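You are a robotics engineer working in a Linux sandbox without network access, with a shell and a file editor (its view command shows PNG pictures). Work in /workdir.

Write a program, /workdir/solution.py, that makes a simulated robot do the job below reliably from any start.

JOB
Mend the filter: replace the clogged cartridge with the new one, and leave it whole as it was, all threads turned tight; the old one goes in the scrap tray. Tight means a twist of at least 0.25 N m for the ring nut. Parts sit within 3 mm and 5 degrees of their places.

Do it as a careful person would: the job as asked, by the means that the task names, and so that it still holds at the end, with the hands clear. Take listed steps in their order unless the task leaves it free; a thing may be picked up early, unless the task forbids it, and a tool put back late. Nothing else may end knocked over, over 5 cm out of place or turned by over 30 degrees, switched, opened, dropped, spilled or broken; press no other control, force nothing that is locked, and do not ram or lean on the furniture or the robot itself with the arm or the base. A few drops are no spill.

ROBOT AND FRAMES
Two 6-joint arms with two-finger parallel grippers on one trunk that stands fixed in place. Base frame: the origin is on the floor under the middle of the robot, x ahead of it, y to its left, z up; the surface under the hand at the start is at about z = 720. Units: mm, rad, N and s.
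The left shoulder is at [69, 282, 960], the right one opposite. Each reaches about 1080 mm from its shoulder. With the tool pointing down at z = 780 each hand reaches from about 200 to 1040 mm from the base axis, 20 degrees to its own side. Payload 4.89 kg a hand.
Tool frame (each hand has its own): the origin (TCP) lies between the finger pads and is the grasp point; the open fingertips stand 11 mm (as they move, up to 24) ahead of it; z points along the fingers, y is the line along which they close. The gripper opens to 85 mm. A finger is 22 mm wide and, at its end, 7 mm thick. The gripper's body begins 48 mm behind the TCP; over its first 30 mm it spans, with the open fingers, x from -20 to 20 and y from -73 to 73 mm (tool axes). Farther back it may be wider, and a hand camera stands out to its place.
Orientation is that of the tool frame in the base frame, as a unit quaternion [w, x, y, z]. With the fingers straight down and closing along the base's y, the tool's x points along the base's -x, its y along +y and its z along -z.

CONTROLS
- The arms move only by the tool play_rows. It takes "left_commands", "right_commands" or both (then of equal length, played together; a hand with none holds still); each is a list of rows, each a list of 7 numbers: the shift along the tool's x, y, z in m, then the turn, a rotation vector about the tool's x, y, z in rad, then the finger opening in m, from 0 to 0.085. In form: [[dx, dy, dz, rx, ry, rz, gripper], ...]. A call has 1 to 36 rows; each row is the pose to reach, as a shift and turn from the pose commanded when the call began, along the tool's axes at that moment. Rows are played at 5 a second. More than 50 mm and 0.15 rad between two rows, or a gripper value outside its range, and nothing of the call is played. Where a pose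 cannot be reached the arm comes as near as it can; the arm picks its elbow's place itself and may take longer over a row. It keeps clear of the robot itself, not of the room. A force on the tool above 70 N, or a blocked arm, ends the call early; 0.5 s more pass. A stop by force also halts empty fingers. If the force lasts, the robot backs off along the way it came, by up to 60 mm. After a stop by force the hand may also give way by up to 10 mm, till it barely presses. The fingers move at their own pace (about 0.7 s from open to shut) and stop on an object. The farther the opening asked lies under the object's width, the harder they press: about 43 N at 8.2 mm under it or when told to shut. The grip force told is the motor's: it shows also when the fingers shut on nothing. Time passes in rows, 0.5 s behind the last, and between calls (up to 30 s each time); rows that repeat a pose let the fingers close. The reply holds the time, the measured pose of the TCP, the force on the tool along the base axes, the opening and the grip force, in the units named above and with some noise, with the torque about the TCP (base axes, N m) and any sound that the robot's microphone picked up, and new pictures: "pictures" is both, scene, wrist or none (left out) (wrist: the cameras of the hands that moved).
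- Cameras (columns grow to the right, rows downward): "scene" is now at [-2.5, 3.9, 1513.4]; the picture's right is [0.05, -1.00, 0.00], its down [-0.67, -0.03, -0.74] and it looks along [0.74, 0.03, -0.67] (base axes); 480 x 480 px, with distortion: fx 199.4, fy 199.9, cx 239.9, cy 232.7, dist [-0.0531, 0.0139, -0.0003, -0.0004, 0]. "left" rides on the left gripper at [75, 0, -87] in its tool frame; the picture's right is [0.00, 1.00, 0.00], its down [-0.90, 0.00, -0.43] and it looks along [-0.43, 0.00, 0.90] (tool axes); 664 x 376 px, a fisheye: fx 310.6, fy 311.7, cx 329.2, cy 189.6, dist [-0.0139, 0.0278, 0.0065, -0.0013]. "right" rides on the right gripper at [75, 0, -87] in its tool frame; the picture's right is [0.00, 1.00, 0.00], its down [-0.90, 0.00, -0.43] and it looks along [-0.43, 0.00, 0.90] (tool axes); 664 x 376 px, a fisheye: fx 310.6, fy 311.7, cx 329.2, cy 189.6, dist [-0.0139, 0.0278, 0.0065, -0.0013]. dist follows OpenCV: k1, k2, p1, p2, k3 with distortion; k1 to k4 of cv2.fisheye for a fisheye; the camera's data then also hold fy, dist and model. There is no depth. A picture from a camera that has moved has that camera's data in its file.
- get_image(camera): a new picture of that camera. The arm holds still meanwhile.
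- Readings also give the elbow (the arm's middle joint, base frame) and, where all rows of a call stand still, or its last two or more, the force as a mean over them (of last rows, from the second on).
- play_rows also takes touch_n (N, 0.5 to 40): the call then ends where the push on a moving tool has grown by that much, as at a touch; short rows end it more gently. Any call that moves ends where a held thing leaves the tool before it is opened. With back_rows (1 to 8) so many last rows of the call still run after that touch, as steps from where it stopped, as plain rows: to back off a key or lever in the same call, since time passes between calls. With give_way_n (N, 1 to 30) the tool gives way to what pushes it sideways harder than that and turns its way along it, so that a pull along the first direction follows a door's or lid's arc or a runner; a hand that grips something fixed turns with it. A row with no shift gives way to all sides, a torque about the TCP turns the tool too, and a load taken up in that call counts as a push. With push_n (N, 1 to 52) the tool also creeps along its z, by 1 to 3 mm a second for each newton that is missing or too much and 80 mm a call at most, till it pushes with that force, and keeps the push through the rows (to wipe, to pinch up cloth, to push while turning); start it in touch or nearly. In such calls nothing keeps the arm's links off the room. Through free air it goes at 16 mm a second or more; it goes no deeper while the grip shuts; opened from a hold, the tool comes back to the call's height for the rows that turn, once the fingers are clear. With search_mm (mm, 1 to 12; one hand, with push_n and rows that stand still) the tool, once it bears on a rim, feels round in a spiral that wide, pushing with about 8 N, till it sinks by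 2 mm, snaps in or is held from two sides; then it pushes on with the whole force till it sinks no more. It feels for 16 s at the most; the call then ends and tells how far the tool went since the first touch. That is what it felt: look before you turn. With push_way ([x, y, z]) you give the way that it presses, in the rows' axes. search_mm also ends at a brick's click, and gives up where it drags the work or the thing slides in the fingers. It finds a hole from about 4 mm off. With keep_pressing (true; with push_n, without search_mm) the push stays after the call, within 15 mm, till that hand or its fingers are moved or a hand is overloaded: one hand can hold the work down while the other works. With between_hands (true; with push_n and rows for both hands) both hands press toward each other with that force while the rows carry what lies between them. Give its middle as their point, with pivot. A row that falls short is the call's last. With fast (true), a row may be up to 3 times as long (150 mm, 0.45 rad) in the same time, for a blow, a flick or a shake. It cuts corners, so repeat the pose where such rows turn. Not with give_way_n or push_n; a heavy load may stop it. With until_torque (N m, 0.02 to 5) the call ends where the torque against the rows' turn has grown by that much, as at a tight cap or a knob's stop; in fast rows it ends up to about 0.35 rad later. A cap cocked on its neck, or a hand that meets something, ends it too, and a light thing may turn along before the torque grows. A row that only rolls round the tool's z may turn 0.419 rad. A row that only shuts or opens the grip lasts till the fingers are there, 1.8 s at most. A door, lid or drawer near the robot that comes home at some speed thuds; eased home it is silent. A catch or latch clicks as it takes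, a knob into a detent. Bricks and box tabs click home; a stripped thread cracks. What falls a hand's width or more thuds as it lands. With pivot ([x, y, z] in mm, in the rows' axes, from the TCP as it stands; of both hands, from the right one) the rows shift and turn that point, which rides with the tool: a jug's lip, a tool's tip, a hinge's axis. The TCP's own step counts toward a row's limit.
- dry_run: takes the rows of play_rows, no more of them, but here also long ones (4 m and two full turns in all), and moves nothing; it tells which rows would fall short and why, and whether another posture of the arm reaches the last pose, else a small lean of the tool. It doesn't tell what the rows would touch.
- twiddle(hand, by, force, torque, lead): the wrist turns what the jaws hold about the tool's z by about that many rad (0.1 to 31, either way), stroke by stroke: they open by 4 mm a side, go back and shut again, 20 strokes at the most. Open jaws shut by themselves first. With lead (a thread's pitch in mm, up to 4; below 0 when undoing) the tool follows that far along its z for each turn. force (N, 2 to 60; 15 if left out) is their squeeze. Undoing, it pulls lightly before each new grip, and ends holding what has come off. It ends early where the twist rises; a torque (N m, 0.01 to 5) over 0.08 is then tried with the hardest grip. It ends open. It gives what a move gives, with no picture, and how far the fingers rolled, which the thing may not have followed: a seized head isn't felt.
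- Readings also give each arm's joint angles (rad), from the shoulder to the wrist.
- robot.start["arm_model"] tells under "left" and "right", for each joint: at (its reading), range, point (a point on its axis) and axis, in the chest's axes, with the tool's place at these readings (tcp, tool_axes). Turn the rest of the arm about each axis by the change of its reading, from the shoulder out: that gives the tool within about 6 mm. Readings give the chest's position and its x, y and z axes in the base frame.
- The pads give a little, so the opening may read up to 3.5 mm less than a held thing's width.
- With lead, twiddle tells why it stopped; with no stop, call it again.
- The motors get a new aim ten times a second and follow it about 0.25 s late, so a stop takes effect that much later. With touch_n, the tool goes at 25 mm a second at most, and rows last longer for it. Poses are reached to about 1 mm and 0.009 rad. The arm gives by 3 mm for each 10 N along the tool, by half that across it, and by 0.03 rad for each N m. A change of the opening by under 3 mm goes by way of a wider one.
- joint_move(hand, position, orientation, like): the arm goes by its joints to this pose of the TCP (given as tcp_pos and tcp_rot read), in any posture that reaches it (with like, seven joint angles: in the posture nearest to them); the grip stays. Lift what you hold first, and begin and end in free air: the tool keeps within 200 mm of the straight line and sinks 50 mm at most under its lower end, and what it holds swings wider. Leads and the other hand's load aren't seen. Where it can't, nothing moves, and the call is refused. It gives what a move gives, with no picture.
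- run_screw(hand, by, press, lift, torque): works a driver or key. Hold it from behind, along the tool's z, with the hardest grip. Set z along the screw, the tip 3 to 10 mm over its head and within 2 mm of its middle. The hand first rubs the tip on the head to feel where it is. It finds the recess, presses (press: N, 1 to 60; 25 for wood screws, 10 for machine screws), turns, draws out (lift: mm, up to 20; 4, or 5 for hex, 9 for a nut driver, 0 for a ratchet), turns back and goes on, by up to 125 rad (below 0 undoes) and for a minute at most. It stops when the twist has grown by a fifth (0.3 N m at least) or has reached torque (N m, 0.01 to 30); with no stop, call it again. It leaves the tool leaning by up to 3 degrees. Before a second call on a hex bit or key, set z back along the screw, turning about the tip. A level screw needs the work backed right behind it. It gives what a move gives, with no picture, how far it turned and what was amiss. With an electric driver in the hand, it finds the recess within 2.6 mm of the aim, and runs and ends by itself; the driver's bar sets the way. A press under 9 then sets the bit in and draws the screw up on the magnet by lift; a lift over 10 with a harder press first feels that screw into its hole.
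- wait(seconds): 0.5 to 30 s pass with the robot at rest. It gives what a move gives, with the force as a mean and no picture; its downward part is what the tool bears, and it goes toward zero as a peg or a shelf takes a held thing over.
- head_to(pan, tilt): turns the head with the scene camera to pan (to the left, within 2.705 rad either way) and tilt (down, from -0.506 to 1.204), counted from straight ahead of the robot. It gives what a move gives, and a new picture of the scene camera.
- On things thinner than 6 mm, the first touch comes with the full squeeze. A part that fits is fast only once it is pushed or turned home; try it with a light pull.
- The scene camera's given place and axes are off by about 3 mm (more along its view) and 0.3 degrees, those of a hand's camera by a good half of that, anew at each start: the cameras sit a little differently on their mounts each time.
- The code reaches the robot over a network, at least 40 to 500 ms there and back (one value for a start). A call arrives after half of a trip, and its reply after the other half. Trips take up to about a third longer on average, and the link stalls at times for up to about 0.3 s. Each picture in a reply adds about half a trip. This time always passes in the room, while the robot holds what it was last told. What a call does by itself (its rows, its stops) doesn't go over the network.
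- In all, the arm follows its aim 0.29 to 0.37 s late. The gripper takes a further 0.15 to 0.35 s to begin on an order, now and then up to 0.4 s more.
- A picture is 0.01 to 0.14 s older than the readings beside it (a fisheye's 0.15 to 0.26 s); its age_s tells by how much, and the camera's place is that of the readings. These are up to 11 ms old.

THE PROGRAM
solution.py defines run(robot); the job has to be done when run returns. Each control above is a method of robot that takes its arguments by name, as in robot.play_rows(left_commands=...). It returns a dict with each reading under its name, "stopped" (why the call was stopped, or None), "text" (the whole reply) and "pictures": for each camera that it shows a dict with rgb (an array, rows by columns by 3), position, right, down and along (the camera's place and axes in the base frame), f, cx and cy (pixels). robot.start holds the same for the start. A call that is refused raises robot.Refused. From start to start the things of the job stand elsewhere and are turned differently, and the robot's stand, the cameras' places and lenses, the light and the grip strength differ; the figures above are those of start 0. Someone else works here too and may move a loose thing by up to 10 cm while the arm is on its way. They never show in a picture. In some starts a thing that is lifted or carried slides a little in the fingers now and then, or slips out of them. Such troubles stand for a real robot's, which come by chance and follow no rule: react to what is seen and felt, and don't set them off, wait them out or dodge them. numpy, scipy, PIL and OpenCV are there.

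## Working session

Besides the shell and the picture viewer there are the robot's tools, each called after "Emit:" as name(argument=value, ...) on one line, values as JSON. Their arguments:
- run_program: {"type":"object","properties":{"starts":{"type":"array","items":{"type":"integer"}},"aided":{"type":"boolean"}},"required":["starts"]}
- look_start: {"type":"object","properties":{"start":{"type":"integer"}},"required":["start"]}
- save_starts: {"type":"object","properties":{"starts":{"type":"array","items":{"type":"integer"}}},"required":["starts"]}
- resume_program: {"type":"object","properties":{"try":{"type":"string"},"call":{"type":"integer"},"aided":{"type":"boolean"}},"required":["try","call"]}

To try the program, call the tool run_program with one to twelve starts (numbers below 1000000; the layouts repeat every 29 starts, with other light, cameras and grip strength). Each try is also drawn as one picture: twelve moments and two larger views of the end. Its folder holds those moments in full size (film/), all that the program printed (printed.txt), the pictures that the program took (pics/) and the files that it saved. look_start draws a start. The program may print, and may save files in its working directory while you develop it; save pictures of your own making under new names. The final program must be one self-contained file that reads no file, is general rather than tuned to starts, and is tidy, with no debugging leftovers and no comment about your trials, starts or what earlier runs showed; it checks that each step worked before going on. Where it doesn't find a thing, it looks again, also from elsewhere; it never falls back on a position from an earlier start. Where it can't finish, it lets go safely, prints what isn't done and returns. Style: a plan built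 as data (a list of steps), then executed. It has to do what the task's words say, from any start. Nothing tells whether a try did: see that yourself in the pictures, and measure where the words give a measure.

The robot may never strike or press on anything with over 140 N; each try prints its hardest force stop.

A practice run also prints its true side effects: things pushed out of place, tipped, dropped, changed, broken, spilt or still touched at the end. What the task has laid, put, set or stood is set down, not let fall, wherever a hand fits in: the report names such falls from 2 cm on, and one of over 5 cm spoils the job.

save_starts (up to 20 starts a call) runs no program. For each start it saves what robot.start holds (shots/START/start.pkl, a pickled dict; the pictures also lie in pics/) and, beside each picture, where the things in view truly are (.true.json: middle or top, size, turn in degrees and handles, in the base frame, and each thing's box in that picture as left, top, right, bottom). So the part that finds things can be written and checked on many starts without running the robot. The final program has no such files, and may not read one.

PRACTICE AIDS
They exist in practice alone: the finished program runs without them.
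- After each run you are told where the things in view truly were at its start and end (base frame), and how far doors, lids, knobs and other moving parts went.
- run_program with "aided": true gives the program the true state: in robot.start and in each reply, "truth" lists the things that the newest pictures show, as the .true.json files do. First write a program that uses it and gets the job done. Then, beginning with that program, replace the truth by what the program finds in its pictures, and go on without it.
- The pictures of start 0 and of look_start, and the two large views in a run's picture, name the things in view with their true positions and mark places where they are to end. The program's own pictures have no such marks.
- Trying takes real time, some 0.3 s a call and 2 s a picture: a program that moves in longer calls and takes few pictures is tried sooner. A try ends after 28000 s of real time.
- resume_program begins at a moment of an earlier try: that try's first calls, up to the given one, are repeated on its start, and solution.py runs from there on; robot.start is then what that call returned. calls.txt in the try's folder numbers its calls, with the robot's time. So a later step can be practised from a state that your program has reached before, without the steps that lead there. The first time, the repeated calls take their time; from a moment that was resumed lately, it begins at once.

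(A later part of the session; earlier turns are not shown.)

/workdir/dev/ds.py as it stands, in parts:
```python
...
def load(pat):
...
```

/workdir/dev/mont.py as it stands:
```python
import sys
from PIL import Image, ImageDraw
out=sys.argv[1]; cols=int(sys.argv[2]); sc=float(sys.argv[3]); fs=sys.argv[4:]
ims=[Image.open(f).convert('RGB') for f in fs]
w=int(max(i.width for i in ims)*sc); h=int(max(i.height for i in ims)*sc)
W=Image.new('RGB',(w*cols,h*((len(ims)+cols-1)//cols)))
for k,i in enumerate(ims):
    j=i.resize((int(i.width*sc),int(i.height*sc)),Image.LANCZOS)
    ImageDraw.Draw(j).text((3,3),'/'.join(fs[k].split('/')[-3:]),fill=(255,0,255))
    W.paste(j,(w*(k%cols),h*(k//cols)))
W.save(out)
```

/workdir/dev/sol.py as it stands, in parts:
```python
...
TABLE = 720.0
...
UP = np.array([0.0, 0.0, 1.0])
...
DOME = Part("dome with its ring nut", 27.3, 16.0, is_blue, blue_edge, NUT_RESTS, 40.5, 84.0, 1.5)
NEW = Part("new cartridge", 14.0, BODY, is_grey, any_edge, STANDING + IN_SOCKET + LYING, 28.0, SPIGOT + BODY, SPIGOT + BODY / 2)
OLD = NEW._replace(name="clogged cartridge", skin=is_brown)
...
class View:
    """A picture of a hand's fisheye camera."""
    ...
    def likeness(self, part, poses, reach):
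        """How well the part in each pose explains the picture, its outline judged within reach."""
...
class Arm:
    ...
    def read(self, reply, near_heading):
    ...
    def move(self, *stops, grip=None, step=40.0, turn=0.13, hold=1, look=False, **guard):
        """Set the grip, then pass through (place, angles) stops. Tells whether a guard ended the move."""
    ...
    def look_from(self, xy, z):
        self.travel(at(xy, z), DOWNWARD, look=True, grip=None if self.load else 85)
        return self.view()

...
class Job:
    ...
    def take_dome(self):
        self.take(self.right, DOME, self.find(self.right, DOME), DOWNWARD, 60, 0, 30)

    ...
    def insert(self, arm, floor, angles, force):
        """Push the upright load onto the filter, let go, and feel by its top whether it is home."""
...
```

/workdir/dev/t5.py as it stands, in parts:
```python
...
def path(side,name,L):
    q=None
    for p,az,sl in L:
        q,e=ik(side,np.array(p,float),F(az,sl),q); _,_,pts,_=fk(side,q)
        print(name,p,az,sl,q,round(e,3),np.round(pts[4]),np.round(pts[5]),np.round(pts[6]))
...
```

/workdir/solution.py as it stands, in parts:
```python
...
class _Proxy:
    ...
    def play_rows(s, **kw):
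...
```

```bash
cd /workdir; sed -n '/STEP undo/,/STEP lay/p' runs/017_start17/log.txt | cut -c1-200 | awk 'NR<10 || NR>36' | head -80
```

```text
STEP undo the ring nut errs (0.0,0.0,0.0) (0.0,0.0,0.0) turned 19.00
14 [41] r undo_nut/reach_nut (630.0,26.9,895.6) d(0.0,0.5,0.4) (1.44,-0.91,0.00) F(-0.3,0.3,0.2) Mz -0.03 op 78.2 0.0 
15 [42] r reach_nut/settle (631.0,25.4,894.4) d(0.2,0.1,-0.2) (1.45,-0.91,-0.00) F(-0.5,-1.6,-0.4) Mz 0.0 op 78.2 0.0 
16 [44] r undo_nut/reach_nut (631.8,26.7,810.0) d(1.2,1.1,0.6) (1.45,-0.91,-0.00) F(-0.1,-0.8,-0.6) Mz -0.01 op 78.2 0.1 
17 [46] r undo_nut/reach_nut (630.5,26.8,778.8) d(0.9,2.1,0.3) (1.45,-0.91,-0.00) F(-0.2,0.3,-0.5) Mz 0.0 op 78.2 0.1 
18 [48] r feel_axis/stroke (630.8,24.6,778.8) d(0.9,0.9,-0.1) (1.45,-0.91,-0.00) F(0.0,1.0,1.1) Mz 0.0 op 70.4 0.1 
19 [50] r undo_nut/feel_axis (630.8,24.6,778.9) d(0.9,0.9,0.0) (1.45,-0.91,0.00) F(-1.0,-0.3,0.6) Mz 0.18 op 55.7 32.5 
20 [53] r feel_axis/stroke (622.9,30.5,780.1) d(-0.6,0.4,1.0) (0.35,-0.91,-0.00) F(0.3,-0.5,0.2) Mz -0.01 op 71.1 0.0 
21 [56] r undo_nut/feel_axis (622.2,31.4,780.2) d(-1.3,1.3,1.1) (0.35,-0.91,0.00) F(-2.3,1.1,0.5) Mz 0.04 op 55.9 33.1 
49 [157] r undo_nut/stroke (631.0,26.6,785.6) d(-0.6,-0.0,1.1) (1.45,-0.91,0.00) F(-4.3,1.5,3.4) Mz 0.02 op 55.3 33.9 
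50 [160] r undo_nut/stroke (623.9,32.6,785.2) d(-0.6,0.2,0.4) (0.35,-0.91,0.00) F(0.0,-0.2,0.4) Mz 0.0 op 70.3 0.1 
51 [164] r undo_nut/stroke (631.0,26.4,785.7) d(-0.7,-0.5,0.3) (1.44,-0.91,0.00) F(-4.5,-3.0,0.6) Mz 0.02 op 55.8 33.6 
52 [168] r undo_nut/stroke (624.6,32.4,786.4) d(0.0,0.5,0.7) (0.35,-0.91,-0.01) F(0.1,0.1,0.4) Mz -0.03 op 69.9 0.1 
53 [172] r undo_nut/stroke (630.9,27.2,787.3) d(-0.2,0.5,1.8) (1.45,-0.91,-0.01) F(-0.6,2.0,4.4) Mz 0.01 op 56.2 33.5 
54 [176] r undo_nut/stroke (624.1,32.1,786.1) d(-0.5,0.2,1.0) (0.35,-0.91,-0.00) F(0.2,-0.5,0.8) Mz -0.01 op 69.7 0.0 
55 [180] r undo_nut/stroke (630.9,26.4,786.5) d(-0.7,-0.6,0.9) (1.45,-0.90,0.00) F(-4.3,0.9,2.9) Mz 0.0 op 55.4 34.5 
56 [181] r undo_nut/nut_is_free (630.9,26.4,786.6) d(-0.7,-0.6,-3.5) (1.45,-0.90,0.00) F(-2.8,-1.1,-10.5) Mz 0.09 op 55.4 34.0 
57 [182] r undo_nut/nut_is_free (630.9,26.4,786.5) d(-0.7,-0.6,0.9) (1.45,-0.90,0.00) F(-4.9,-1.1,0.1) Mz 0.03 op 55.4 33.5 
58 [186] r undo_nut/stroke (624.9,32.9,786.6) d(0.3,0.4,0.8) (0.34,-0.91,0.01) F(0.5,0.0,0.6) Mz -0.02 op 70.6 0.0 
59 [189] r undo_nut/stroke (630.7,27.3,787.0) d(-0.1,0.5,1.0) (1.45,-0.91,0.00) F(1.8,1.4,3.5) Mz -0.02 op 55.4 34.2 
60 [190] r undo_nut/nut_is_free (630.7,26.6,790.7) d(-0.1,-0.2,0.2) (1.45,-0.90,0.00) F(-0.4,0.2,-0.6) Mz -0.02 op 55.4 33.9 
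       CHANGED ring nut [632.0, 35.0, 777.0] [632.0, 34.0, 781.0] -39.0 0
61 [192] r undo_nut/nut_is_free (631.0,27.0,789.3) d(0.2,0.2,3.3) (1.45,-0.91,0.00) F(-0.3,0.1,0.3) Mz 0.03 op 55.4 33.7 ['stops so far: 1, the hardest at 70 N', 'stopped in row 2 (right hand): the fo
SETBACK Setback('the right hand was stopped: stopped in row 2 (right hand): the force on the tool passed its limit at 70 N (the readings are from after the stop); the commanded pose is now the measure
62 [194] r attempt/let_go (630.9,28.0,894.3) d(-0.1,1.0,-0.7) (1.44,-0.91,0.01) F(-0.4,-1.0,-1.2) Mz -0.02 op 70.4 0.0 ['stops so far: 1, the hardest at 70 N']
63 [196] r undo_nut/reach_nut (630.9,26.8,895.3) d(-0.3,0.7,-0.4) (1.44,-0.91,0.01) F(0.2,0.4,-0.7) Mz -0.02 op 78.3 0.0 ['stops so far: 1, the hardest at 70 N']
64 [198] r undo_nut/reach_nut (632.7,26.1,817.1) d(1.0,-0.0,-0.0) (1.46,-0.90,-0.01) F(0.4,-0.7,1.1) Mz 0.0 op 78.3 0.0 ['stops so far: 1, the hardest at 70 N']
65 [200] r undo_nut/reach_nut (630.9,28.3,787.9) d(0.9,1.1,1.2) (1.45,-0.90,0.00) F(0.6,-0.3,0.3) Mz 0.0 op 78.3 0.0 ['stops so far: 1, the hardest at 70 N']
66 [202] r feel_axis/stroke (630.8,27.1,785.9) d(0.6,1.1,0.3) (1.45,-0.91,0.00) F(0.0,1.2,-0.2) Mz 0.01 op 70.6 0.0 ['stops so far: 1, the hardest at 70 N']
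67 [204] r undo_nut/feel_axis (630.8,27.1,786.0) d(0.6,1.1,0.4) (1.45,-0.91,0.00) F(0.3,0.0,0.4) Mz 0.01 op 54.7 29.8 ['stops so far: 1, the hardest at 70 N']
68 [207] r feel_axis/stroke (622.9,30.8,787.0) d(-1.1,-0.4,0.7) (0.35,-0.91,0.00) F(0.3,0.4,-0.8) Mz 0.01 op 70.7 0.0 ['stops so far: 1, the hardest at 70 N']
69 [209] r undo_nut/feel_axis (622.7,31.3,787.2) d(-1.3,0.1,0.9) (0.35,-0.91,0.01) F(-2.3,0.4,0.2) Mz 0.02 op 55.7 32.4 ['stops so far: 1, the hardest at 70 N']
70 [210] r undo_nut/nut_is_free (622.9,31.2,791.3) d(-1.1,0.0,0.5) (0.35,-0.91,0.00) F(-0.8,-0.1,-0.1) Mz -0.02 op 55.7 33.3 ['stops so far: 1, the hardest at 70 N']
       CHANGED ring nut [632.0, 35.0, 777.0] [632.0, 35.0, 781.0] -41.0 0
71 [211] r undo_nut/nut_is_free (623.3,31.7,787.2) d(-0.7,0.5,0.9) (0.35,-0.91,0.00) F(-2.4,0.9,-0.3) Mz 0.01 op 55.7 32.9 ['stops so far: 1, the hardest at 70 N']
       CHANGED ring nut [632.0, 35.0, 781.0] [632.0, 35.0, 777.0] -42.0 1
72 [214] r undo_nut/leave_nut (624.0,31.6,895.4) d(0.3,0.1,1.3) (0.35,-0.91,0.01) F(-0.7,0.5,-0.4) Mz -0.02 op 70.9 0.0 ['stops so far: 1, the hardest at 70 N']
STEP stand the dome and the nut aside errs (-0.5,0.1,4.2) (0.5,1.8,3.8) turned 0.00
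73 [218] r free_spot/look_from (469.3,-99.0,958.7) d(-1.9,1.2,-0.2) (0.00,-0.00,-0.00) F(-0.3,-0.1,0.3) Mz -0.01 op 85.2 0.1 ['stops so far: 1, the hardest at 70 N']
74 [220] r inspect/look_from (616.2,-3.6,895.5) d(-2.0,3.1,0.3) (0.00,-0.00,0.00) F(-0.1,-0.2,0.1) Mz 0.05 op 85.2 0.0 ['stops so far: 1, the hardest at 70 N']
75 [222] r inspect/look_from (617.1,74.1,894.8) d(-1.2,2.7,-0.1) (0.00,0.00,0.00) F(0.3,-0.3,0.0) Mz -0.04 op 85.2 0.0 ['stops so far: 1, the hardest at 70 N']
    FIT dome with its ring nut 2 0.87 (631.75,34.50,778.50,0.00,1.57) err (-0.2,-0.5,1.5)
76 [225] r take_dome/take (631.9,32.7,885.7) d(-1.0,0.9,0.7) (0.00,0.00,0.00) F(0.5,0.3,0.0) Mz -0.01 op 70.4 0.0 ['stops so far: 1, the hardest at 70 N']
    HOVER dome with its ring nut 0.98 (0.0,0.0)
77 [226] r take/settle (631.7,34.6,884.7) d(-1.0,1.0,0.4) (0.00,0.00,0.00) F(-0.5,0.7,-0.3) Mz 0.01 op 70.4 0.0 ['stops so far: 1, the hardest at 70 N']
78 [229] r take_dome/take (631.4,33.9,830.9) d(-1.2,0.6,1.3) (0.00,0.00,-0.01) F(0.2,0.1,0.0) Mz 0.0 op 70.4 0.1 ['stops so far: 1, the hardest at 70 N']
79 [231] r take_dome/take (631.5,34.3,831.0) d(-1.1,1.0,1.4) (0.00,-0.00,-0.01) F(0.7,1.8,-0.9) Mz -0.03 op 40.3 30.9 ['stops so far: 1, the hardest at 70 N']
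80 [233] r take_dome/take (631.0,34.3,854.1) d(-1.7,1.1,0.5) (0.00,0.00,-0.01) F(-0.1,-0.5,-2.4) Mz -0.01 op 40.3 31.5 ['stops so far: 1, the hardest at 70 N']
       filter dome [632.0, 34.0, 836.0] -89.0 0 in tool (-1.0,-0.2,18.1)
       ring nut [632.0, 35.0, 793.0] -43.0 0 in tool (-1.0,1.1,61.1)
81 [235] r take_dome/take (633.4,32.5,929.1) d(0.4,-0.6,0.5) (0.00,0.00,-0.01) F(0.4,-0.3,0.2) Mz -0.01 op 30.5 0.1 ['stops so far: 1, the hardest at 70 N', 'stopped in row 6 (right hand): the held th
       CHANGED filter dome [632.0, 34.0, 836.0] [632.0, 35.0, 812.0] -83.0 0
       CHANGED ring nut [632.0, 35.0, 793.0] [632.0, 35.0, 777.0] -38.0 0
SETBACK Setback('the dome with its ring nut slipped from the fingers')
82 [239] r free_spot/look_from (471.7,-101.2,957.4) d(-0.0,-0.8,-2.6) (-0.00,0.00,-0.00) F(-0.2,0.0,0.3) Mz -0.02 op 85.1 0.0 ['stops so far: 1, the hardest at 70 N']
83 [242] r inspect/look_from (617.9,-4.5,896.2) d(1.0,0.1,-1.9) (-0.00,0.00,0.00) F(-1.1,0.6,-0.9) Mz 0.0 op 85.1 0.1 ['stops so far: 1, the hardest at 70 N']
84 [244] r inspect/look_from (615.1,75.2,894.7) d(-0.5,0.8,-2.2) (0.00,0.00,0.00) F(-1.3,0.2,-0.2) Mz 0.01 op 85.1 0.0 ['stops so far: 1, the hardest at 70 N']
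    FIT dome with its ring nut 2 0.86 (631.25,34.75,779.25,0.00,1.57) err (-0.8,-0.2,2.2)
85 [246] r take_dome/take (631.5,34.4,887.5) d(-0.3,0.4,0.2) (0.00,-0.00,-0.01) F(0.0,-0.1,0.5) Mz 0.01 op 70.6 0.0 ['stops so far: 1, the hardest at 70 N']
    HOVER dome with its ring nut 0.99 (3.0,0.0)
86 [250] r take_dome/take (633.2,34.1,829.8) d(1.6,-0.5,0.0) (0.00,0.00,0.00) F(-0.6,0.2,-0.3) Mz -0.01 op 70.6 0.0 ['stops so far: 1, the hardest at 70 N']
87 [252] r take_dome/take (633.2,34.5,829.9) d(1.6,-0.1,0.1) (0.00,0.00,0.00) F(0.1,-0.3,-0.1) Mz -0.03 op 39.5 29.9 ['stops so far: 1, the hardest at 70 N']
88 [253] r take_dome/take (631.6,34.3,853.7) d(0.0,-0.3,-0.1) (0.00,0.00,0.00) F(0.4,0.4,-2.2) Mz 0.0 op 39.5 29.8 ['stops so far: 1, the hardest at 70 N']
       filter dome [631.0, 34.0, 836.0] -82.0 0 in tool (0.6,-0.4,17.7)
       ring nut [632.0, 35.0, 793.0] -38.0 0 in tool (-0.4,0.5,60.7)
89 [255] r take_dome/take (630.6,35.1,928.6) d(-1.0,0.5,-0.2) (0.00,0.00,0.00) F(0.5,0.8,-2.0) Mz -0.01 op 39.5 29.9 ['stops so far: 1, the hardest at 70 N']
       filter dome [630.0, 35.0, 911.0] -82.0 0 in tool (0.6,-0.2,17.6)
       ring nut [631.0, 36.0, 868.0] -38.0 0 in tool (-0.4,0.7,60.6)
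    SLIDE dome with its ring nut 0.72 (2.0,0.0,-1.0) err (-0.4,-0.7,1.2)
90 [258] r put_down/carry (476.5,-100.7,929.4) d(-0.4,-0.2,0.2) (0.00,-0.00,-0.00) F(0.0,-0.3,-1.6) Mz -0.01 op 39.5 30.3 ['stops so far: 1, the hardest at 70 N']
       filter dome [475.0, -101.0, 911.0] -82.0 0 in tool (1.5,-0.2,18.4)
       ring nut [477.0, -100.0, 869.0] -38.0 0 in tool (-0.4,0.9,60.4)
    SLIDE dome with its ring nut 0.74 (1.5,-0.0,0.0) err (-0.8,-0.9,2.0)
91 [260] r put_aside/put_down (475.4,-99.4,807.6) d(-0.3,-0.4,-0.1) (0.00,0.00,0.00) F(0.0,-0.3,-2.0) Mz -0.03 op 39.5 30.2 ['stops so far: 1, the hardest at 70 N']
       filter dome [475.0, -99.0, 790.0] -82.0 0 in tool (0.4,0.3,17.6)
       ring nut [475.0, -99.0, 747.0] -37.0 0 in tool (0.3,0.2,60.6)
92 [263] r put_aside/put_down (475.1,-100.0,779.9) d(-0.9,-0.8,39.9) (0.00,0.00,0.00) F(-0.3,-0.7,-1.6) Mz -0.01 op 39.5 29.5 ['stops so far: 1, the hardest at 70 N', 'stopped in row 2 (right hand): t
       filter dome [474.0, -100.0, 762.0] -82.0 0 in tool (1.0,-0.1,17.9)
       ring nut [475.0, -100.0, 729.0] -37.0 0 in tool (-0.1,-0.2,50.9)
93 [264] r put_down/release (475.1,-100.0,780.1) d(0.0,0.0,0.2) (0.00,0.00,0.00) F(0.2,-0.1,0.4) Mz 0.02 op 63.0 0.1 ['stops so far: 1, the hardest at 70 N']
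```

```bash
cd /workdir; sed -n '/STEP push/,/STEP put/p' runs/017_start21/log.txt | sed 's/ d([^)]*)//; s/ Mz [^ ]*//' | cut -c1-170 | grep -v "look_from\|settle"
```

```text
STEP push the new cartridge home errs (-2.6,-0.7,5.5) (1.4,-1.4,3.0) turned 0.00
94 [270] r use/rest (431.0,-430.9,1001.0) (0.01,0.00,-0.00) F(-0.2,-0.1,0.8) op 85.3 0.0 
    FIT new cartridge 2 0.75 (692.25,277.00,735.00,-1.14,0.00) err (-2.3,1.4,1.0)
    FIT new cartridge 2 0.75 (692.25,277.25,734.75,-1.15,0.00) err (-2.2,1.7,0.8)
100 [288] l take_lying/take (687.2,285.5,804.4) (-1.15,-0.00,0.23) F(0.4,-0.3,0.7) op 43.4 0.1 
    HOVER new cartridge 0.85 (0.0,3.0)
102 [293] l take_lying/take (685.5,285.4,751.0) (-1.15,0.01,0.23) F(-0.8,-0.1,-0.1) op 43.4 0.1 
103 [294] l take_lying/take (685.5,285.4,751.1) (-1.14,0.01,0.23) F(0.4,0.1,0.5) op 28.0 22.7 
104 [296] l take_lying/take (684.3,285.5,773.3) (-1.14,0.01,0.23) F(0.7,-0.3,0.1) op 28.0 22.7 
       new cartridge [691.0, 281.0, 756.0] 25.0 90 in tool (-7.0,0.2,17.8)
105 [298] l take_lying/take (684.6,284.5,836.3) (-1.14,0.01,0.23) F(-0.2,-0.2,0.5) op 28.0 22.6 
       new cartridge [691.0, 280.0, 819.0] 25.0 90 in tool (-6.9,-0.1,17.7)
    SLIDE new cartridge 0.65 (1.0,-2.2,-3.0) err (-0.1,0.1,-2.5)
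106 [302] l put_down/carry (465.5,169.4,852.7) (-0.01,0.00,0.00) F(0.5,0.1,-1.1) op 28.0 22.4 
       new cartridge [472.0, 170.0, 835.0] 90.0 90 in tool (-6.6,0.6,17.7)
    SLIDE new cartridge 0.66 (3.0,-0.0,-5.0) err (0.8,-0.6,-4.6)
107 [303] l put_aside/put_down (466.0,169.5,779.4) (-0.00,0.01,-0.00) F(-0.5,-0.3,-1.1) op 28.0 22.5 
       new cartridge [472.0, 169.0, 761.0] 90.0 90 in tool (-6.1,-0.4,18.4)
108 [305] l put_aside/put_down (467.4,169.5,752.0) (-0.00,0.01,-0.00) F(0.4,0.2,0.1) op 28.0 22.8 ['stopped in row 2 (left hand): the force on the tool changed by as much
       new cartridge [474.0, 169.0, 734.0] 90.0 90 in tool (-6.7,-0.4,17.9)
109 [307] l put_down/release (467.3,169.5,751.9) (0.00,0.01,-0.00) F(-0.2,0.4,-0.3) op 50.4 0.0 
110 [308] l put_down/release (467.0,167.1,894.9) (0.00,0.01,-0.00) F(0.0,0.0,-0.5) op 50.4 0.1 
    FIT new cartridge 2 0.82 (478.14,165.49,731.25,-0.02,0.00) err (-1.9,-0.4,-2.8)
113 [318] l fit_new_cartridge/take (492.8,165.8,803.5) (-0.02,0.78,0.00) F(0.9,-0.1,0.5) op 48.4 0.1 
    HOVER new cartridge 0.92 (0.0,0.0)
116 [323] l fit_new_cartridge/take (495.7,165.5,747.3) (-0.02,0.79,-0.00) F(-0.1,-0.2,-0.6) op 48.4 0.1 
117 [325] l fit_new_cartridge/take (495.7,165.7,747.4) (-0.02,0.79,-0.01) F(-0.2,-0.2,-1.2) op 27.2 27.7 
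118 [327] l fit_new_cartridge/take (495.9,165.8,771.6) (-0.02,0.79,-0.01) F(-0.5,-0.7,0.7) op 27.2 27.4 
       new cartridge [474.0, 166.0, 758.0] 90.0 90 in tool (5.7,0.1,25.1)
119 [329] l fit_new_cartridge/take (495.2,166.8,835.1) (-0.02,0.79,-0.01) F(0.6,0.0,-0.4) op 27.2 27.5 
       new cartridge [473.0, 167.0, 821.0] 90.0 90 in tool (5.6,0.1,25.7)
    SLIDE new cartridge 0.86 (0.5,-0.0,-12.0) err (-0.9,-0.1,-11.3)
120 [331] l insert/carry (523.5,133.2,879.7) (-0.02,0.43,-0.00) F(-0.7,0.2,0.2) op 21.3 0.1 ['heard: thud', 'stopped in row 7 (left hand): the held thing left the tool; t
       CHANGED new cartridge [473.0, 167.0, 821.0] [485.0, 167.0, 734.0] 90.0 90
SETBACK Setback('the new cartridge slipped from the fingers')
121 [333] l attempt/let_go (524.2,133.6,894.9) (-0.02,0.44,-0.00) F(0.6,0.4,0.1) op 36.0 0.0 
    FIT new cartridge 2 0.81 (489.39,166.49,732.25,0.00,0.00) err (-1.6,-0.5,-1.8)
    FIT new cartridge 2 0.80 (489.14,166.49,731.75,-0.00,0.00) err (-1.9,-0.5,-2.2)
127 [348] l take_lying/take (479.2,165.2,803.4) (0.00,0.00,0.00) F(0.7,0.0,0.3) op 43.4 0.1 
    HOVER new cartridge 0.89 (0.0,0.0)
129 [352] l take_lying/take (481.2,167.8,749.9) (0.00,0.00,0.00) F(-0.6,0.2,-0.4) op 43.4 0.0 
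130 [354] l take_lying/take (481.2,167.8,749.9) (0.00,0.00,0.00) F(0.3,0.8,0.0) op 27.0 22.3 
131 [356] l take_lying/take (481.8,167.0,774.0) (0.00,0.00,0.00) F(0.3,0.7,-0.8) op 27.0 23.0 
       new cartridge [485.0, 167.0, 758.0] 90.0 90 in tool (-3.2,-0.0,16.0)
132 [357] l take_lying/take (479.9,165.5,839.0) (0.00,0.00,0.00) F(0.6,-0.1,-0.9) op 27.0 22.6 
       new cartridge [483.0, 166.0, 823.0] 90.0 90 in tool (-3.1,0.5,16.0)
    SLIDE new cartridge 0.71 (4.0,0.0,-9.0) err (2.8,-0.5,-8.9)
133 [359] l put_down/carry (457.8,234.9,851.9) (0.00,0.00,0.00) F(0.3,-0.4,-0.1) op 27.0 22.9 
       new cartridge [461.0, 235.0, 835.0] 90.0 90 in tool (-3.2,0.1,16.9)
    SLIDE new cartridge 0.60 (4.0,0.0,-9.0) err (2.7,-0.1,-8.0)
134 [361] l put_aside/put_down (455.7,234.5,777.4) (0.00,0.00,0.00) F(0.2,-0.1,0.1) op 27.0 22.6 
       new cartridge [459.0, 235.0, 761.0] 90.0 90 in tool (-3.3,0.5,16.4)
135 [363] l put_aside/put_down (455.1,235.9,749.9) (0.00,0.00,0.00) F(-0.2,1.1,0.7) op 27.0 23.0 ['stopped in row 2 (left hand): the force on the tool changed by as much 
       new cartridge [459.0, 236.0, 734.0] 90.0 90 in tool (-3.9,0.1,15.9)
136 [365] l put_down/release (455.0,235.9,749.9) (-0.01,0.00,0.00) F(0.1,0.1,0.5) op 50.1 0.1 
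137 [367] l put_down/release (456.0,234.0,894.6) (-0.01,0.00,0.00) F(0.5,0.0,-0.8) op 50.1 0.1 
    FIT new cartridge 2 0.81 (463.43,235.47,730.75,-0.01,0.00) err (-1.6,-0.5,-3.2)
140 [376] l fit_new_cartridge/take (482.1,235.5,801.4) (-0.01,0.79,0.00) F(-0.5,0.0,0.1) op 48.0 0.0 
    HOVER new cartridge 0.93 (0.0,0.0)
142 [380] l fit_new_cartridge/take (481.5,235.7,748.6) (-0.02,0.79,-0.00) F(0.0,-0.5,0.3) op 48.0 0.1 
143 [382] l fit_new_cartridge/take (481.5,235.7,748.7) (-0.02,0.79,-0.00) F(0.4,0.3,0.1) op 27.2 23.0 
144 [384] l fit_new_cartridge/take (480.2,236.2,771.1) (-0.02,0.79,-0.00) F(-0.4,0.0,0.0) op 27.2 22.9 
       new cartridge [458.0, 237.0, 756.0] 90.0 90 in tool (5.0,0.4,26.4)
145 [386] l fit_new_cartridge/take (480.5,236.1,834.8) (-0.02,0.79,-0.00) F(0.4,0.0,-0.4) op 18.1 0.0 
       CHANGED new cartridge [458.0, 237.0, 756.0] [442.0, 237.0, 734.0] 89.0 90
SETBACK Setback('the new cartridge slipped from the fingers')
146 [388] l attempt/let_go (479.3,236.8,895.3) (-0.02,0.79,-0.00) F(0.2,0.7,-0.1) op 32.6 0.1 
    FIT new cartridge 2 0.81 (446.93,237.97,730.25,-0.03,0.00) err (-1.1,1.1,-3.8)
    FIT new cartridge 2 0.81 (446.93,237.47,731.75,-0.03,0.00) err (-1.1,0.7,-2.2)
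152 [404] l take_lying/take (437.2,237.0,806.2) (-0.03,0.00,0.01) F(0.1,-0.1,0.5) op 43.0 0.1 
    HOVER new cartridge 0.87 (0.0,0.0)
153 [407] l take_lying/take (438.0,238.4,749.6) (-0.03,0.00,0.01) F(-0.4,0.4,-0.3) op 43.0 0.1 
154 [410] l take_lying/take (437.9,238.4,749.7) (-0.03,0.00,0.01) F(-0.3,0.8,0.0) op 27.1 27.8 
155 [412] l take_lying/take (437.8,238.7,772.7) (-0.03,0.00,0.01) F(-0.6,-0.2,0.2) op 27.1 27.2 
       new cartridge [442.0, 239.0, 757.0] 88.0 90 in tool (-4.2,0.3,15.7)
156 [413] l take_lying/take (437.4,238.8,837.1) (-0.03,0.00,0.01) F(0.1,0.8,0.6) op 27.1 27.5 
       new cartridge [442.0, 239.0, 821.0] 88.0 90 in tool (-4.6,0.3,16.1)
    SLIDE new cartridge 0.68 (3.5,-0.1,-8.0) err (2.0,-0.3,-7.6)
157 [416] l put_down/carry (470.1,166.3,851.4) (-0.00,0.00,0.01) F(-0.9,-0.6,0.1) op 27.1 26.9 
       new cartridge [475.0, 167.0, 835.0] 90.0 90 in tool (-4.9,0.6,16.4)
    SLIDE new cartridge 0.68 (2.0,-0.0,-4.0) err (0.2,-0.6,-3.3)
158 [417] l put_aside/put_down (468.9,169.2,777.9) (-0.00,-0.00,-0.00) F(1.3,-0.4,-0.1) op 27.1 27.9 
       new cartridge [474.0, 169.0, 762.0] 90.0 90 in tool (-5.0,-0.2,15.9)
159 [419] l put_aside/put_down (468.9,168.8,749.5) (-0.00,-0.00,0.00) F(0.4,-0.2,1.7) op 27.1 28.2 ['stopped in row 2 (left hand): the force on the tool changed by as muc
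       new cartridge [473.0, 169.0, 734.0] 90.0 90 in tool (-4.0,0.2,15.5)
160 [421] l put_down/release (468.8,168.8,749.5) (-0.00,-0.00,-0.00) F(0.0,-0.4,-0.3) op 49.8 0.1 
161 [423] l put_down/release (469.1,168.1,894.4) (-0.00,-0.00,-0.00) F(0.3,0.2,0.2) op 49.8 0.0 
    FIT new cartridge 2 0.81 (478.04,168.33,730.75,-0.01,0.00) err (-1.0,0.4,-3.2)
164 [432] l fit_new_cartridge/take (494.8,170.1,800.9) (-0.01,0.78,-0.00) F(0.4,0.0,0.5) op 48.7 0.0 
    HOVER new cartridge 0.94 (0.0,0.0)
167 [437] l fit_new_cartridge/take (494.9,169.0,747.6) (-0.01,0.78,-0.00) F(0.3,0.3,1.0) op 48.7 0.1 
168 [440] l fit_new_cartridge/take (494.9,169.0,747.8) (-0.01,0.78,-0.00) F(-0.1,-0.2,0.1) op 27.0 27.8 
169 [441] l fit_new_cartridge/take (493.8,167.9,771.8) (-0.01,0.78,-0.00) F(-0.3,0.0,-0.3) op 27.0 26.8 
       new cartridge [472.0, 168.0, 758.0] 90.0 90 in tool (5.7,0.0,25.2)
170 [443] l fit_new_cartridge/take (494.3,166.9,835.6) (-0.01,0.78,-0.00) F(-0.9,0.4,-0.2) op 27.0 27.5 
       new cartridge [472.0, 167.0, 821.0] 90.0 90 in tool (5.5,0.0,26.1)
    SLIDE new cartridge 0.86 (0.5,-0.0,-12.0) err (-0.1,-0.0,-11.2)
171 [448] l insert/carry (618.0,35.5,878.5) (-0.01,-0.78,0.01) F(0.7,-0.3,-0.5) op 27.0 27.1 
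       new cartridge [632.0, 36.0, 857.0] 135.0 1 in tool (5.1,0.5,25.1)
    SLIDE new cartridge 0.00 (-4.0,0.0,6.0) err (-4.4,-0.4,4.5)
172 [449] l fit_new_cartridge/insert (618.8,34.3,857.5) (0.01,-0.79,-0.00) F(-0.8,-0.4,0.8) op 27.0 27.1 
       new cartridge [633.0, 34.0, 836.0] 135.0 0 in tool (5.2,-0.3,25.2)
       new cartridge [633.0, 35.0, 836.0] 135.0 0 in tool (4.9,0.4,25.1)
174 [452] l fit_new_cartridge/insert (618.9,35.3,841.4) (-0.00,-0.79,0.01) F(-0.6,1.0,0.2) op 27.0 27.2 
       new cartridge [633.0, 35.0, 820.0] 136.0 0 in tool (5.2,-0.5,25.1)
175 [456] l fit_new_cartridge/insert (617.4,35.0,821.8) (0.00,-0.82,-0.00) F(0.5,-0.2,0.5) op 27.0 27.6 ['heard: snap', 'stopped in row 2 (left hand): it sank and bears a
       new cartridge [632.0, 35.0, 801.0] 135.0 0 in tool (5.2,0.0,24.9)
176 [457] l insert/release (617.4,35.0,821.8) (0.00,-0.82,-0.00) F(0.5,0.9,-1.0) op 50.1 0.0 
177 [459] l insert/release (617.2,36.1,895.2) (0.00,-0.82,-0.00) F(0.3,-0.2,-0.3) op 50.1 0.2 
178 [462] l fit_new_cartridge/insert (632.9,34.2,875.2) (-0.00,0.00,-0.00) F(0.9,0.6,-0.2) op 3.4 0.0 
180 [465] l fit_new_cartridge/insert (631.9,35.1,859.1) (-0.00,-0.01,0.00) F(-0.6,0.5,-0.3) op 0.0 5.7 ['stopped in row 2 (left hand): the force on the tool changed by as
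181 [467] l fit_new_cartridge/insert (632.4,35.0,859.0) (-0.00,-0.00,-0.00) F(-3.8,1.6,21.4) op 0.0 12.0 
182 [469] l fit_new_cartridge/insert (632.8,35.2,861.4) (-0.00,-0.00,0.00) F(0.2,-0.6,-0.3) op 2.0 0.0 ['stopped in row 1 (left hand): the held thing left the tool; the c
STEP put the dome and the nut back errs (-2.6,-0.7,5.5) (1.4,-1.4,3.0) turned 0.00
```

```bash
cd /workdir; sed -n '/STEP push/,/STEP put/p' runs/017_start22/log.txt | sed 's/ d([^)]*)//; s/ Mz [^ ]*//' | cut -c1-170 | grep -v "look_from\|settle" | head -60
```

```text
STEP push the new cartridge home errs (0.2,-0.5,3.2) (1.7,-0.3,-3.2) turned 0.00
95 [278] r use/rest (427.0,-429.3,999.9) (-0.01,-0.00,0.00) F(0.1,0.2,-0.4) op 85.2 0.1 
    FIT new cartridge 2 0.80 (674.00,222.50,730.00,-0.44,0.00) err (-0.4,0.1,-4.0)
    FIT new cartridge 2 0.81 (673.50,222.50,730.25,-0.42,0.00) err (-1.0,-0.0,-3.8)
101 [296] l take_lying/take (665.1,226.0,808.9) (-0.42,-0.00,0.10) F(0.0,-0.3,0.0) op 43.1 0.0 
    HOVER new cartridge 0.87 (3.0,0.0)
103 [300] l take_lying/take (664.0,224.2,751.7) (-0.42,-0.00,0.10) F(-0.8,0.4,-0.7) op 43.1 0.0 
104 [303] l take_lying/take (664.0,224.1,751.7) (-0.43,-0.00,0.10) F(0.6,-0.5,-0.3) op 26.9 41.8 
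105 [305] l take_lying/take (664.7,224.2,774.2) (-0.43,-0.00,0.10) F(0.5,-0.3,-0.6) op 26.9 41.4 
       new cartridge [670.0, 224.0, 756.0] -115.0 90 in tool (-4.9,0.3,18.3)
106 [306] l take_lying/take (664.9,223.0,837.2) (-0.43,-0.00,0.10) F(0.2,1.2,-1.1) op 26.9 41.2 
       new cartridge [670.0, 223.0, 819.0] -115.0 90 in tool (-4.6,0.4,18.3)
    SLIDE new cartridge 0.54 (1.8,-0.8,-8.0) err (0.4,-0.6,-7.6)
107 [310] l put_down/carry (466.8,220.4,853.7) (-0.00,-0.00,0.01) F(-0.4,0.4,-0.4) op 26.9 41.6 
       new cartridge [471.0, 221.0, 836.0] -90.0 90 in tool (-4.2,0.5,17.7)
    SLIDE new cartridge 0.59 (4.0,0.0,-9.0) err (3.1,-0.5,-9.2)
108 [311] l put_aside/put_down (468.0,219.0,779.2) (-0.00,0.00,-0.00) F(0.7,0.0,0.0) op 26.9 41.2 
       new cartridge [472.0, 219.0, 761.0] -90.0 90 in tool (-4.0,0.1,18.2)
109 [314] l put_aside/put_down (469.2,220.0,751.9) (0.00,-0.01,-0.00) F(0.0,0.0,1.8) op 26.9 41.2 ['stopped in row 2 (left hand): the force on the tool changed by as much
       new cartridge [474.0, 220.0, 734.0] -89.0 90 in tool (-4.7,0.1,17.9)
110 [315] l put_down/release (469.2,220.0,751.9) (0.00,-0.01,-0.00) F(1.5,-0.1,-0.2) op 50.1 0.0 
       CHANGED new cartridge [474.0, 220.0, 734.0] [474.0, 216.0, 734.0] -90.0 90
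111 [317] l put_down/release (468.4,218.0,893.9) (0.00,-0.01,-0.00) F(0.3,-0.3,0.6) op 50.1 0.2 
    FIT new cartridge 2 0.83 (478.65,216.28,731.00,-0.00,0.00) err (-1.4,0.3,-3.0)
114 [326] l fit_new_cartridge/take (496.2,217.6,803.3) (0.00,0.78,0.00) F(0.2,-0.4,0.1) op 48.2 0.1 
    HOVER new cartridge 0.92 (0.0,0.0)
116 [331] l fit_new_cartridge/take (496.6,216.1,745.8) (0.00,0.79,0.00) F(0.4,0.3,0.2) op 48.2 0.0 
       CHANGED new cartridge [474.0, 216.0, 734.0] [384.0, 266.0, 734.0] -135.0 90
117 [332] l fit_new_cartridge/take (496.4,216.0,744.8) (0.00,0.78,0.00) F(0.0,0.3,-0.1) op 18.1 0.0 
SETBACK Setback('the fingers missed the new cartridge')
118 [336] l attempt/let_go (498.1,215.8,896.3) (0.00,0.78,0.00) F(0.2,0.5,0.4) op 32.6 0.0 
    FIT new cartridge 2 0.80 (388.15,261.03,734.25,-0.79,0.00) err (-0.1,-0.7,0.2)
    FIT new cartridge 2 0.86 (387.65,262.03,730.75,-0.80,0.00) err (-0.5,0.4,-3.2)
    FIT new cartridge 2 0.85 (387.65,262.28,730.75,-0.79,0.00) err (-0.6,0.6,-3.2)
126 [358] l take_lying/take (377.9,265.0,804.1) (-0.79,0.00,0.18) F(0.5,-0.7,-0.3) op 43.4 0.1 
    HOVER new cartridge 0.90 (3.0,0.0)
128 [362] l take_lying/take (378.0,265.5,750.0) (-0.79,0.00,0.18) F(0.6,0.1,-0.2) op 43.4 0.1 
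129 [365] l take_lying/take (378.0,265.5,750.0) (-0.79,0.00,0.18) F(-0.4,0.4,-0.6) op 27.2 40.8 
130 [367] l take_lying/take (378.8,266.9,773.7) (-0.79,0.00,0.18) F(-0.8,0.5,0.8) op 27.2 41.3 
       new cartridge [384.0, 266.0, 758.0] -135.0 90 in tool (-4.3,0.2,16.0)
131 [368] l take_lying/take (379.1,267.9,837.9) (-0.79,0.00,0.18) F(0.5,-0.2,0.5) op 27.2 41.4 
       new cartridge [384.0, 267.0, 822.0] -135.0 90 in tool (-4.1,-0.0,16.1)
    SLIDE new cartridge 0.78 (0.7,-0.7,-2.0) err (0.0,0.1,-2.4)
132 [372] l put_down/carry (467.3,221.1,853.1) (0.00,-0.00,-0.00) F(0.3,-0.2,0.6) op 27.2 41.3 
       new cartridge [472.0, 221.0, 837.0] -90.0 90 in tool (-4.7,-0.1,16.1)
    SLIDE new cartridge 0.62 (3.5,0.0,-8.0) err (1.9,0.1,-8.5)
133 [373] l put_aside/put_down (466.2,221.6,779.0) (0.00,0.00,0.00) F(0.3,0.2,-0.9) op 27.2 41.1 
       new cartridge [470.0, 222.0, 763.0] -90.0 90 in tool (-3.8,0.4,16.0)
134 [376] l put_aside/put_down (467.0,221.9,749.9) (0.00,0.00,0.00) F(0.2,-0.7,2.4) op 27.2 41.0 ['stopped in row 2 (left hand): the force on the tool changed by as much 
       new cartridge [471.0, 222.0, 734.0] -90.0 90 in tool (-4.0,0.1,15.9)
135 [377] l put_down/release (467.0,221.9,749.9) (-0.01,0.00,-0.00) F(1.6,-0.2,-0.3) op 50.4 0.0 
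136 [379] l put_down/release (466.6,222.4,892.5) (-0.01,0.00,-0.00) F(1.0,0.2,-0.2) op 50.4 0.2 
    FIT new cartridge 2 0.83 (476.34,221.78,729.50,-0.02,0.00) err (-0.7,-0.1,-4.5)
139 [389] l fit_new_cartridge/take (492.7,220.5,802.4) (-0.02,0.78,0.00) F(0.1,-0.2,0.2) op 48.3 0.0 
    HOVER new cartridge 0.91 (-3.0,0.0)
142 [394] l fit_new_cartridge/take (493.3,221.8,746.3) (-0.02,0.79,0.00) F(0.4,0.7,0.5) op 48.3 0.1 
143 [396] l fit_new_cartridge/take (493.4,221.8,746.3) (-0.02,0.79,0.00) F(0.1,0.3,0.4) op 26.9 41.4 
144 [398] l fit_new_cartridge/take (494.5,222.2,770.3) (-0.02,0.79,0.00) F(-0.1,-0.5,0.1) op 26.9 41.5 
       new cartridge [472.0, 223.0, 757.0] -91.0 90 in tool (6.4,0.3,25.4)
145 [400] l fit_new_cartridge/take (494.0,222.2,834.7) (-0.02,0.79,0.00) F(-0.6,-0.2,0.3) op 26.9 40.7 
```

```bash
cd /workdir; cat > dev/e2.py <<'E'

def run(robot):
    job = Job(robot); arm = job.right
    job.axis = np.array([632., 35.]); job.turned = 0
    job.last_seen[DOME.name] = np.array([475., -100.])
    def show(tag):
        arm.look_from((arm.position[0] - 30, arm.position[1]), 960)
        print(tag, [(x['name'], x['centre'], x['yaw'], x['tilt']) for x in arm.reply['truth'] if x['name'] in ('ring nut', 'filter dome')])
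    for h, d in ((60, (0, 1)), (100, (0, -1)), (100, (-.7, .7)), (150, (.7, -.7)), (150, (0, 1)), (150, (0, -1)), (150, (-1, 0)), (150, (1, 0))):
        job.headroom = TABLE + h
        try: job.take_dome()
        except Setback as e: print(e); return
        d = np.r_[d, 0]
        arm.move((arm.position - 50 * d, arm.angles))
        rows = [[*(25 * (k + 1) * d) @ arm.axes / 1000, 0, 0, 0, 0.0305 if k < 1 else 0.045] for k in range(7)]
        arm.load = None; arm.grip = 45
        arm.reply = robot.play_rows(right_commands=np.array(rows).tolist()); arm.read(arm.reply, 0)
        show((h, d))
        job.last_seen[DOME.name] = np.array([x['centre'][:2] for x in arm.reply['truth'] if x['name'] == 'ring nut'][0])
E
cat dev/sol.py dev/e2.py > solution.py; grep -n "STEP lay" -B3 runs/017_start17/log.txt | cut -c1-100
```

```text
130-95 [268] r inspect/look_from (459.6,-139.8,894.7) d(-0.8,0.6,0.7) (-0.00,0.00,-0.01) F(-0.2,-0.1
131-96 [270] r inspect/look_from (459.0,-59.1,895.9) d(-0.5,1.1,1.1) (-0.00,-0.01,0.00) F(0.1,-0.5,-
132-    FIT dome with its ring nut 2 0.84 (474.66,-100.16,732.25,0.00,1.57) err (-0.3,-0.2,3.2)
133:STEP lay the clogged cartridge in the scrap tray errs (-0.5,0.1,4.2) (0.5,1.8,3.8) turned 0.00
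```

Emit:
resume_program(try="017_start17", call=96, aided=true)

```text
start 17: the program ran to its end; ended at 350 s after 35 calls; force stops 0; side effects: none; picture: runs/018_start17/film.png
truly, at the start (base frame, mm): filter dome middle [632.0, 35.0, 812.0], turned -90.0 degrees; new cartridge middle [616.0, 103.0, 762.0], turned 4.0 degrees; ring nut middle [632.0, 35.0, 769.0], turned -90.0 degrees; scrap tray top [557.0, -245.0, 724.0], turned -90.0 degrees; cartridge rack middle [567.0, 305.0, 732.0], turned -90.0 degrees; scrap tray middle [557.0, -245.0, 735.0], turned -90.0 degrees; brass stem middle [532.0, -450.0, 759.0], turned -90.0 degrees; brass stem middle [482.0, -450.0, 759.0], turned -90.0 degrees; air coupling middle [582.0, -450.0, 757.0], turned -90.0 degrees; brass stem middle [432.0, -450.0, 759.0], turned -90.0 degrees; filter leaflet middle [827.0, 78.0, 853.0], turned -91.0 degrees; brass stem middle [532.0, -500.0, 759.0], turned -90.0 degrees; brass stem middle [482.0, -500.0, 759.0], turned -90.0 degrees; exhaust silencer middle [582.0, -500.0, 758.0], turned -90.0 degrees; stem rack middle [507.0, -475.0, 733.0], turned -90.0 degrees; brass stem middle [432.0, -500.0, 759.0], turned -90.0 degrees
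truly, at the end (base frame, mm): filter dome middle [495.0, -26.0, 746.0], turned 12.0 degrees; new cartridge middle [616.0, 103.0, 762.0], turned 4.0 degrees; ring nut middle [492.0, -39.0, 748.0], turned -9.0 degrees; clogged cartridge middle [632.0, 35.0, 801.0], turned -90.0 degrees; scrap tray top [557.0, -245.0, 724.0], turned -90.0 degrees; black hose plug middle [444.0, 569.0, 727.0], turned -146.0 degrees; blue hose plug middle [394.0, 569.0, 727.0], turned -146.0 degrees; yellow lead plug middle [494.0, 569.0, 727.0], turned -146.0 degrees; cartridge rack middle [567.0, 305.0, 732.0], turned -90.0 degrees; scrap tray middle [557.0, -245.0, 735.0], turned -90.0 degrees
(60, array([0, 1, 0])) [('filter dome', [476.0, -90.0, 762.0], -89.0, 0), ('ring nut', [475.0, -90.0, 729.0], -44.0, 0)]
(100, array([ 0, -1,  0])) [('filter dome', [495.0, -26.0, 746.0], 12.0, 104), ('ring nut', [492.0, -39.0, 748.0], -9.0, 91)]
the dome with its ring nut is nowhere to be seen
```

```bash
cd /workdir; ls runs/018_start17/pics | grep png | tr '\n' ' '; P=runs/018_start17/pics; python3 dev/mont.py m.png 2 1 $(ls $P/*right.png | sed -n '9,14p')
```

```text
127_right.png 128_right.png 130_right.png 131_right.png 137_right.png 141_right.png 142_right.png 143_right.png 144_right.png 152_right.png 155_right.png 157_right.png 158_right.png 159_right.png 160_right.png 161_right.png 162_right.png 163_right.png 165_right.png 166_right.png 167_right.png 
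```

View /workdir/m.png

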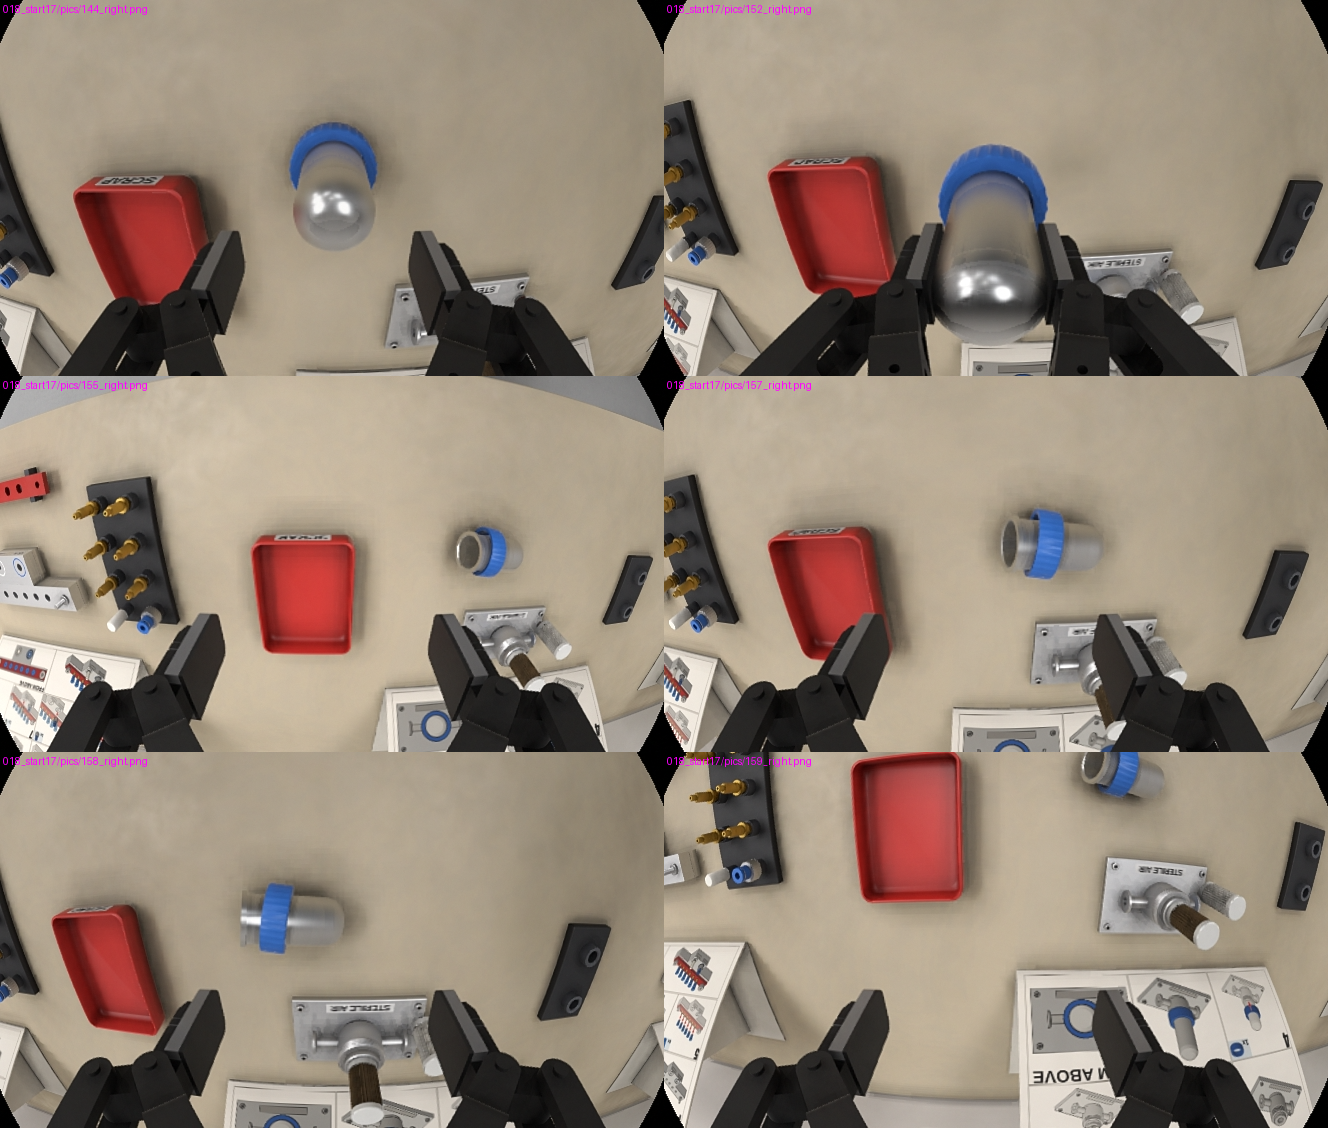

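```bash
cd /workdir; cat > dev/t7.py <<'E'
import sys, glob, pickle, numpy as np
sys.path.insert(0,'dev')
from sol import *
P={p.name:p for p in (DOME,NEW,OLD)}
for f in sorted(glob.glob('runs/017*/data.pkl')):
    out=[]
    for d in pickle.load(open(f,'rb')):
        if not d.get('load') or 'take' not in d['tag']: continue
        name,foot,ax=d['load']; part=P[name]; R=d['R']; axis=R@ax
        if axis[2]<0.9: continue
        mid=d['p']+R@foot+part.middle*axis
        v=View(d['pic'],d['err'])
        sinks=np.arange(-8,40)
        poses=np.array([[*mid-s*UP,0,np.pi/2] for s in sinks])
        sc=v.likeness(part,poses,1.5)
        t=[x for x in d['truth'] if x['name']=={DOME.name:'ring nut'}.get(name,name)][0]
        true=mid[2]-(t['centre'][2]+(6 if part is not DOME else 1.5))
        out.append(f"{name[:4]} {sc.max():.2f} {sinks[sc.argmax()]} (true {true:.0f}; at+15 {sc[23]:.2f})")
    print(f[5:17], '; '.join(out))
E
python3 dev/t7.py
```

```text
017_start0/d dome 0.75 -3 (true 1; at+15 0.00); clog 0.90 0 (true -3; at+15 0.37); new  0.83 3 (true -2; at+15 0.43); dome 0.73 -2 (true 1; at+15 0.00)
017_start17/ dome 0.00 -8 (true 91; at+15 0.00); dome 0.76 -4 (true 1; at+15 0.00); clog 0.88 3 (true -2; at+15 0.51); new  0.78 -1 (true -3; at+15 0.46); dome 0.80 2 (true 0; at+15 0.00)
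017_start19/ dome 0.92 0 (true 0; at+15 0.00); clog 0.88 2 (true -2; at+15 0.40); new  0.89 -2 (true -4; at+15 0.39); dome 0.93 0 (true 1; at+15 0.00)
017_start20/ dome 0.90 1 (true 0; at+15 0.00); clog 0.89 0 (true -3; at+15 0.38); new  0.86 1 (true -4; at+15 0.50); dome 0.91 1 (true 1; at+15 0.00)
017_start21/ dome 0.80 0 (true 1; at+15 0.00); clog 0.89 3 (true -0; at+15 0.48); dome 0.92 2 (true 0; at+15 0.00)
017_start22/ dome 0.93 1 (true 1; at+15 0.00); clog 0.88 6 (true -1; at+15 0.43); dome 0.85 0 (true 0; at+15 0.00)
017_start3/d dome 0.79 2 (true 1; at+15 0.00); clog 0.89 0 (true -3; at+15 0.41); new  0.85 1 (true -1; at+15 0.40); dome 0.79 -2 (true 1; at+15 0.00)
017_start9/d dome 0.84 1 (true 0; at+15 0.00); clog 0.87 6 (true -2; at+15 0.39); dome 0.75 2 (true 0; at+15 0.00)
```

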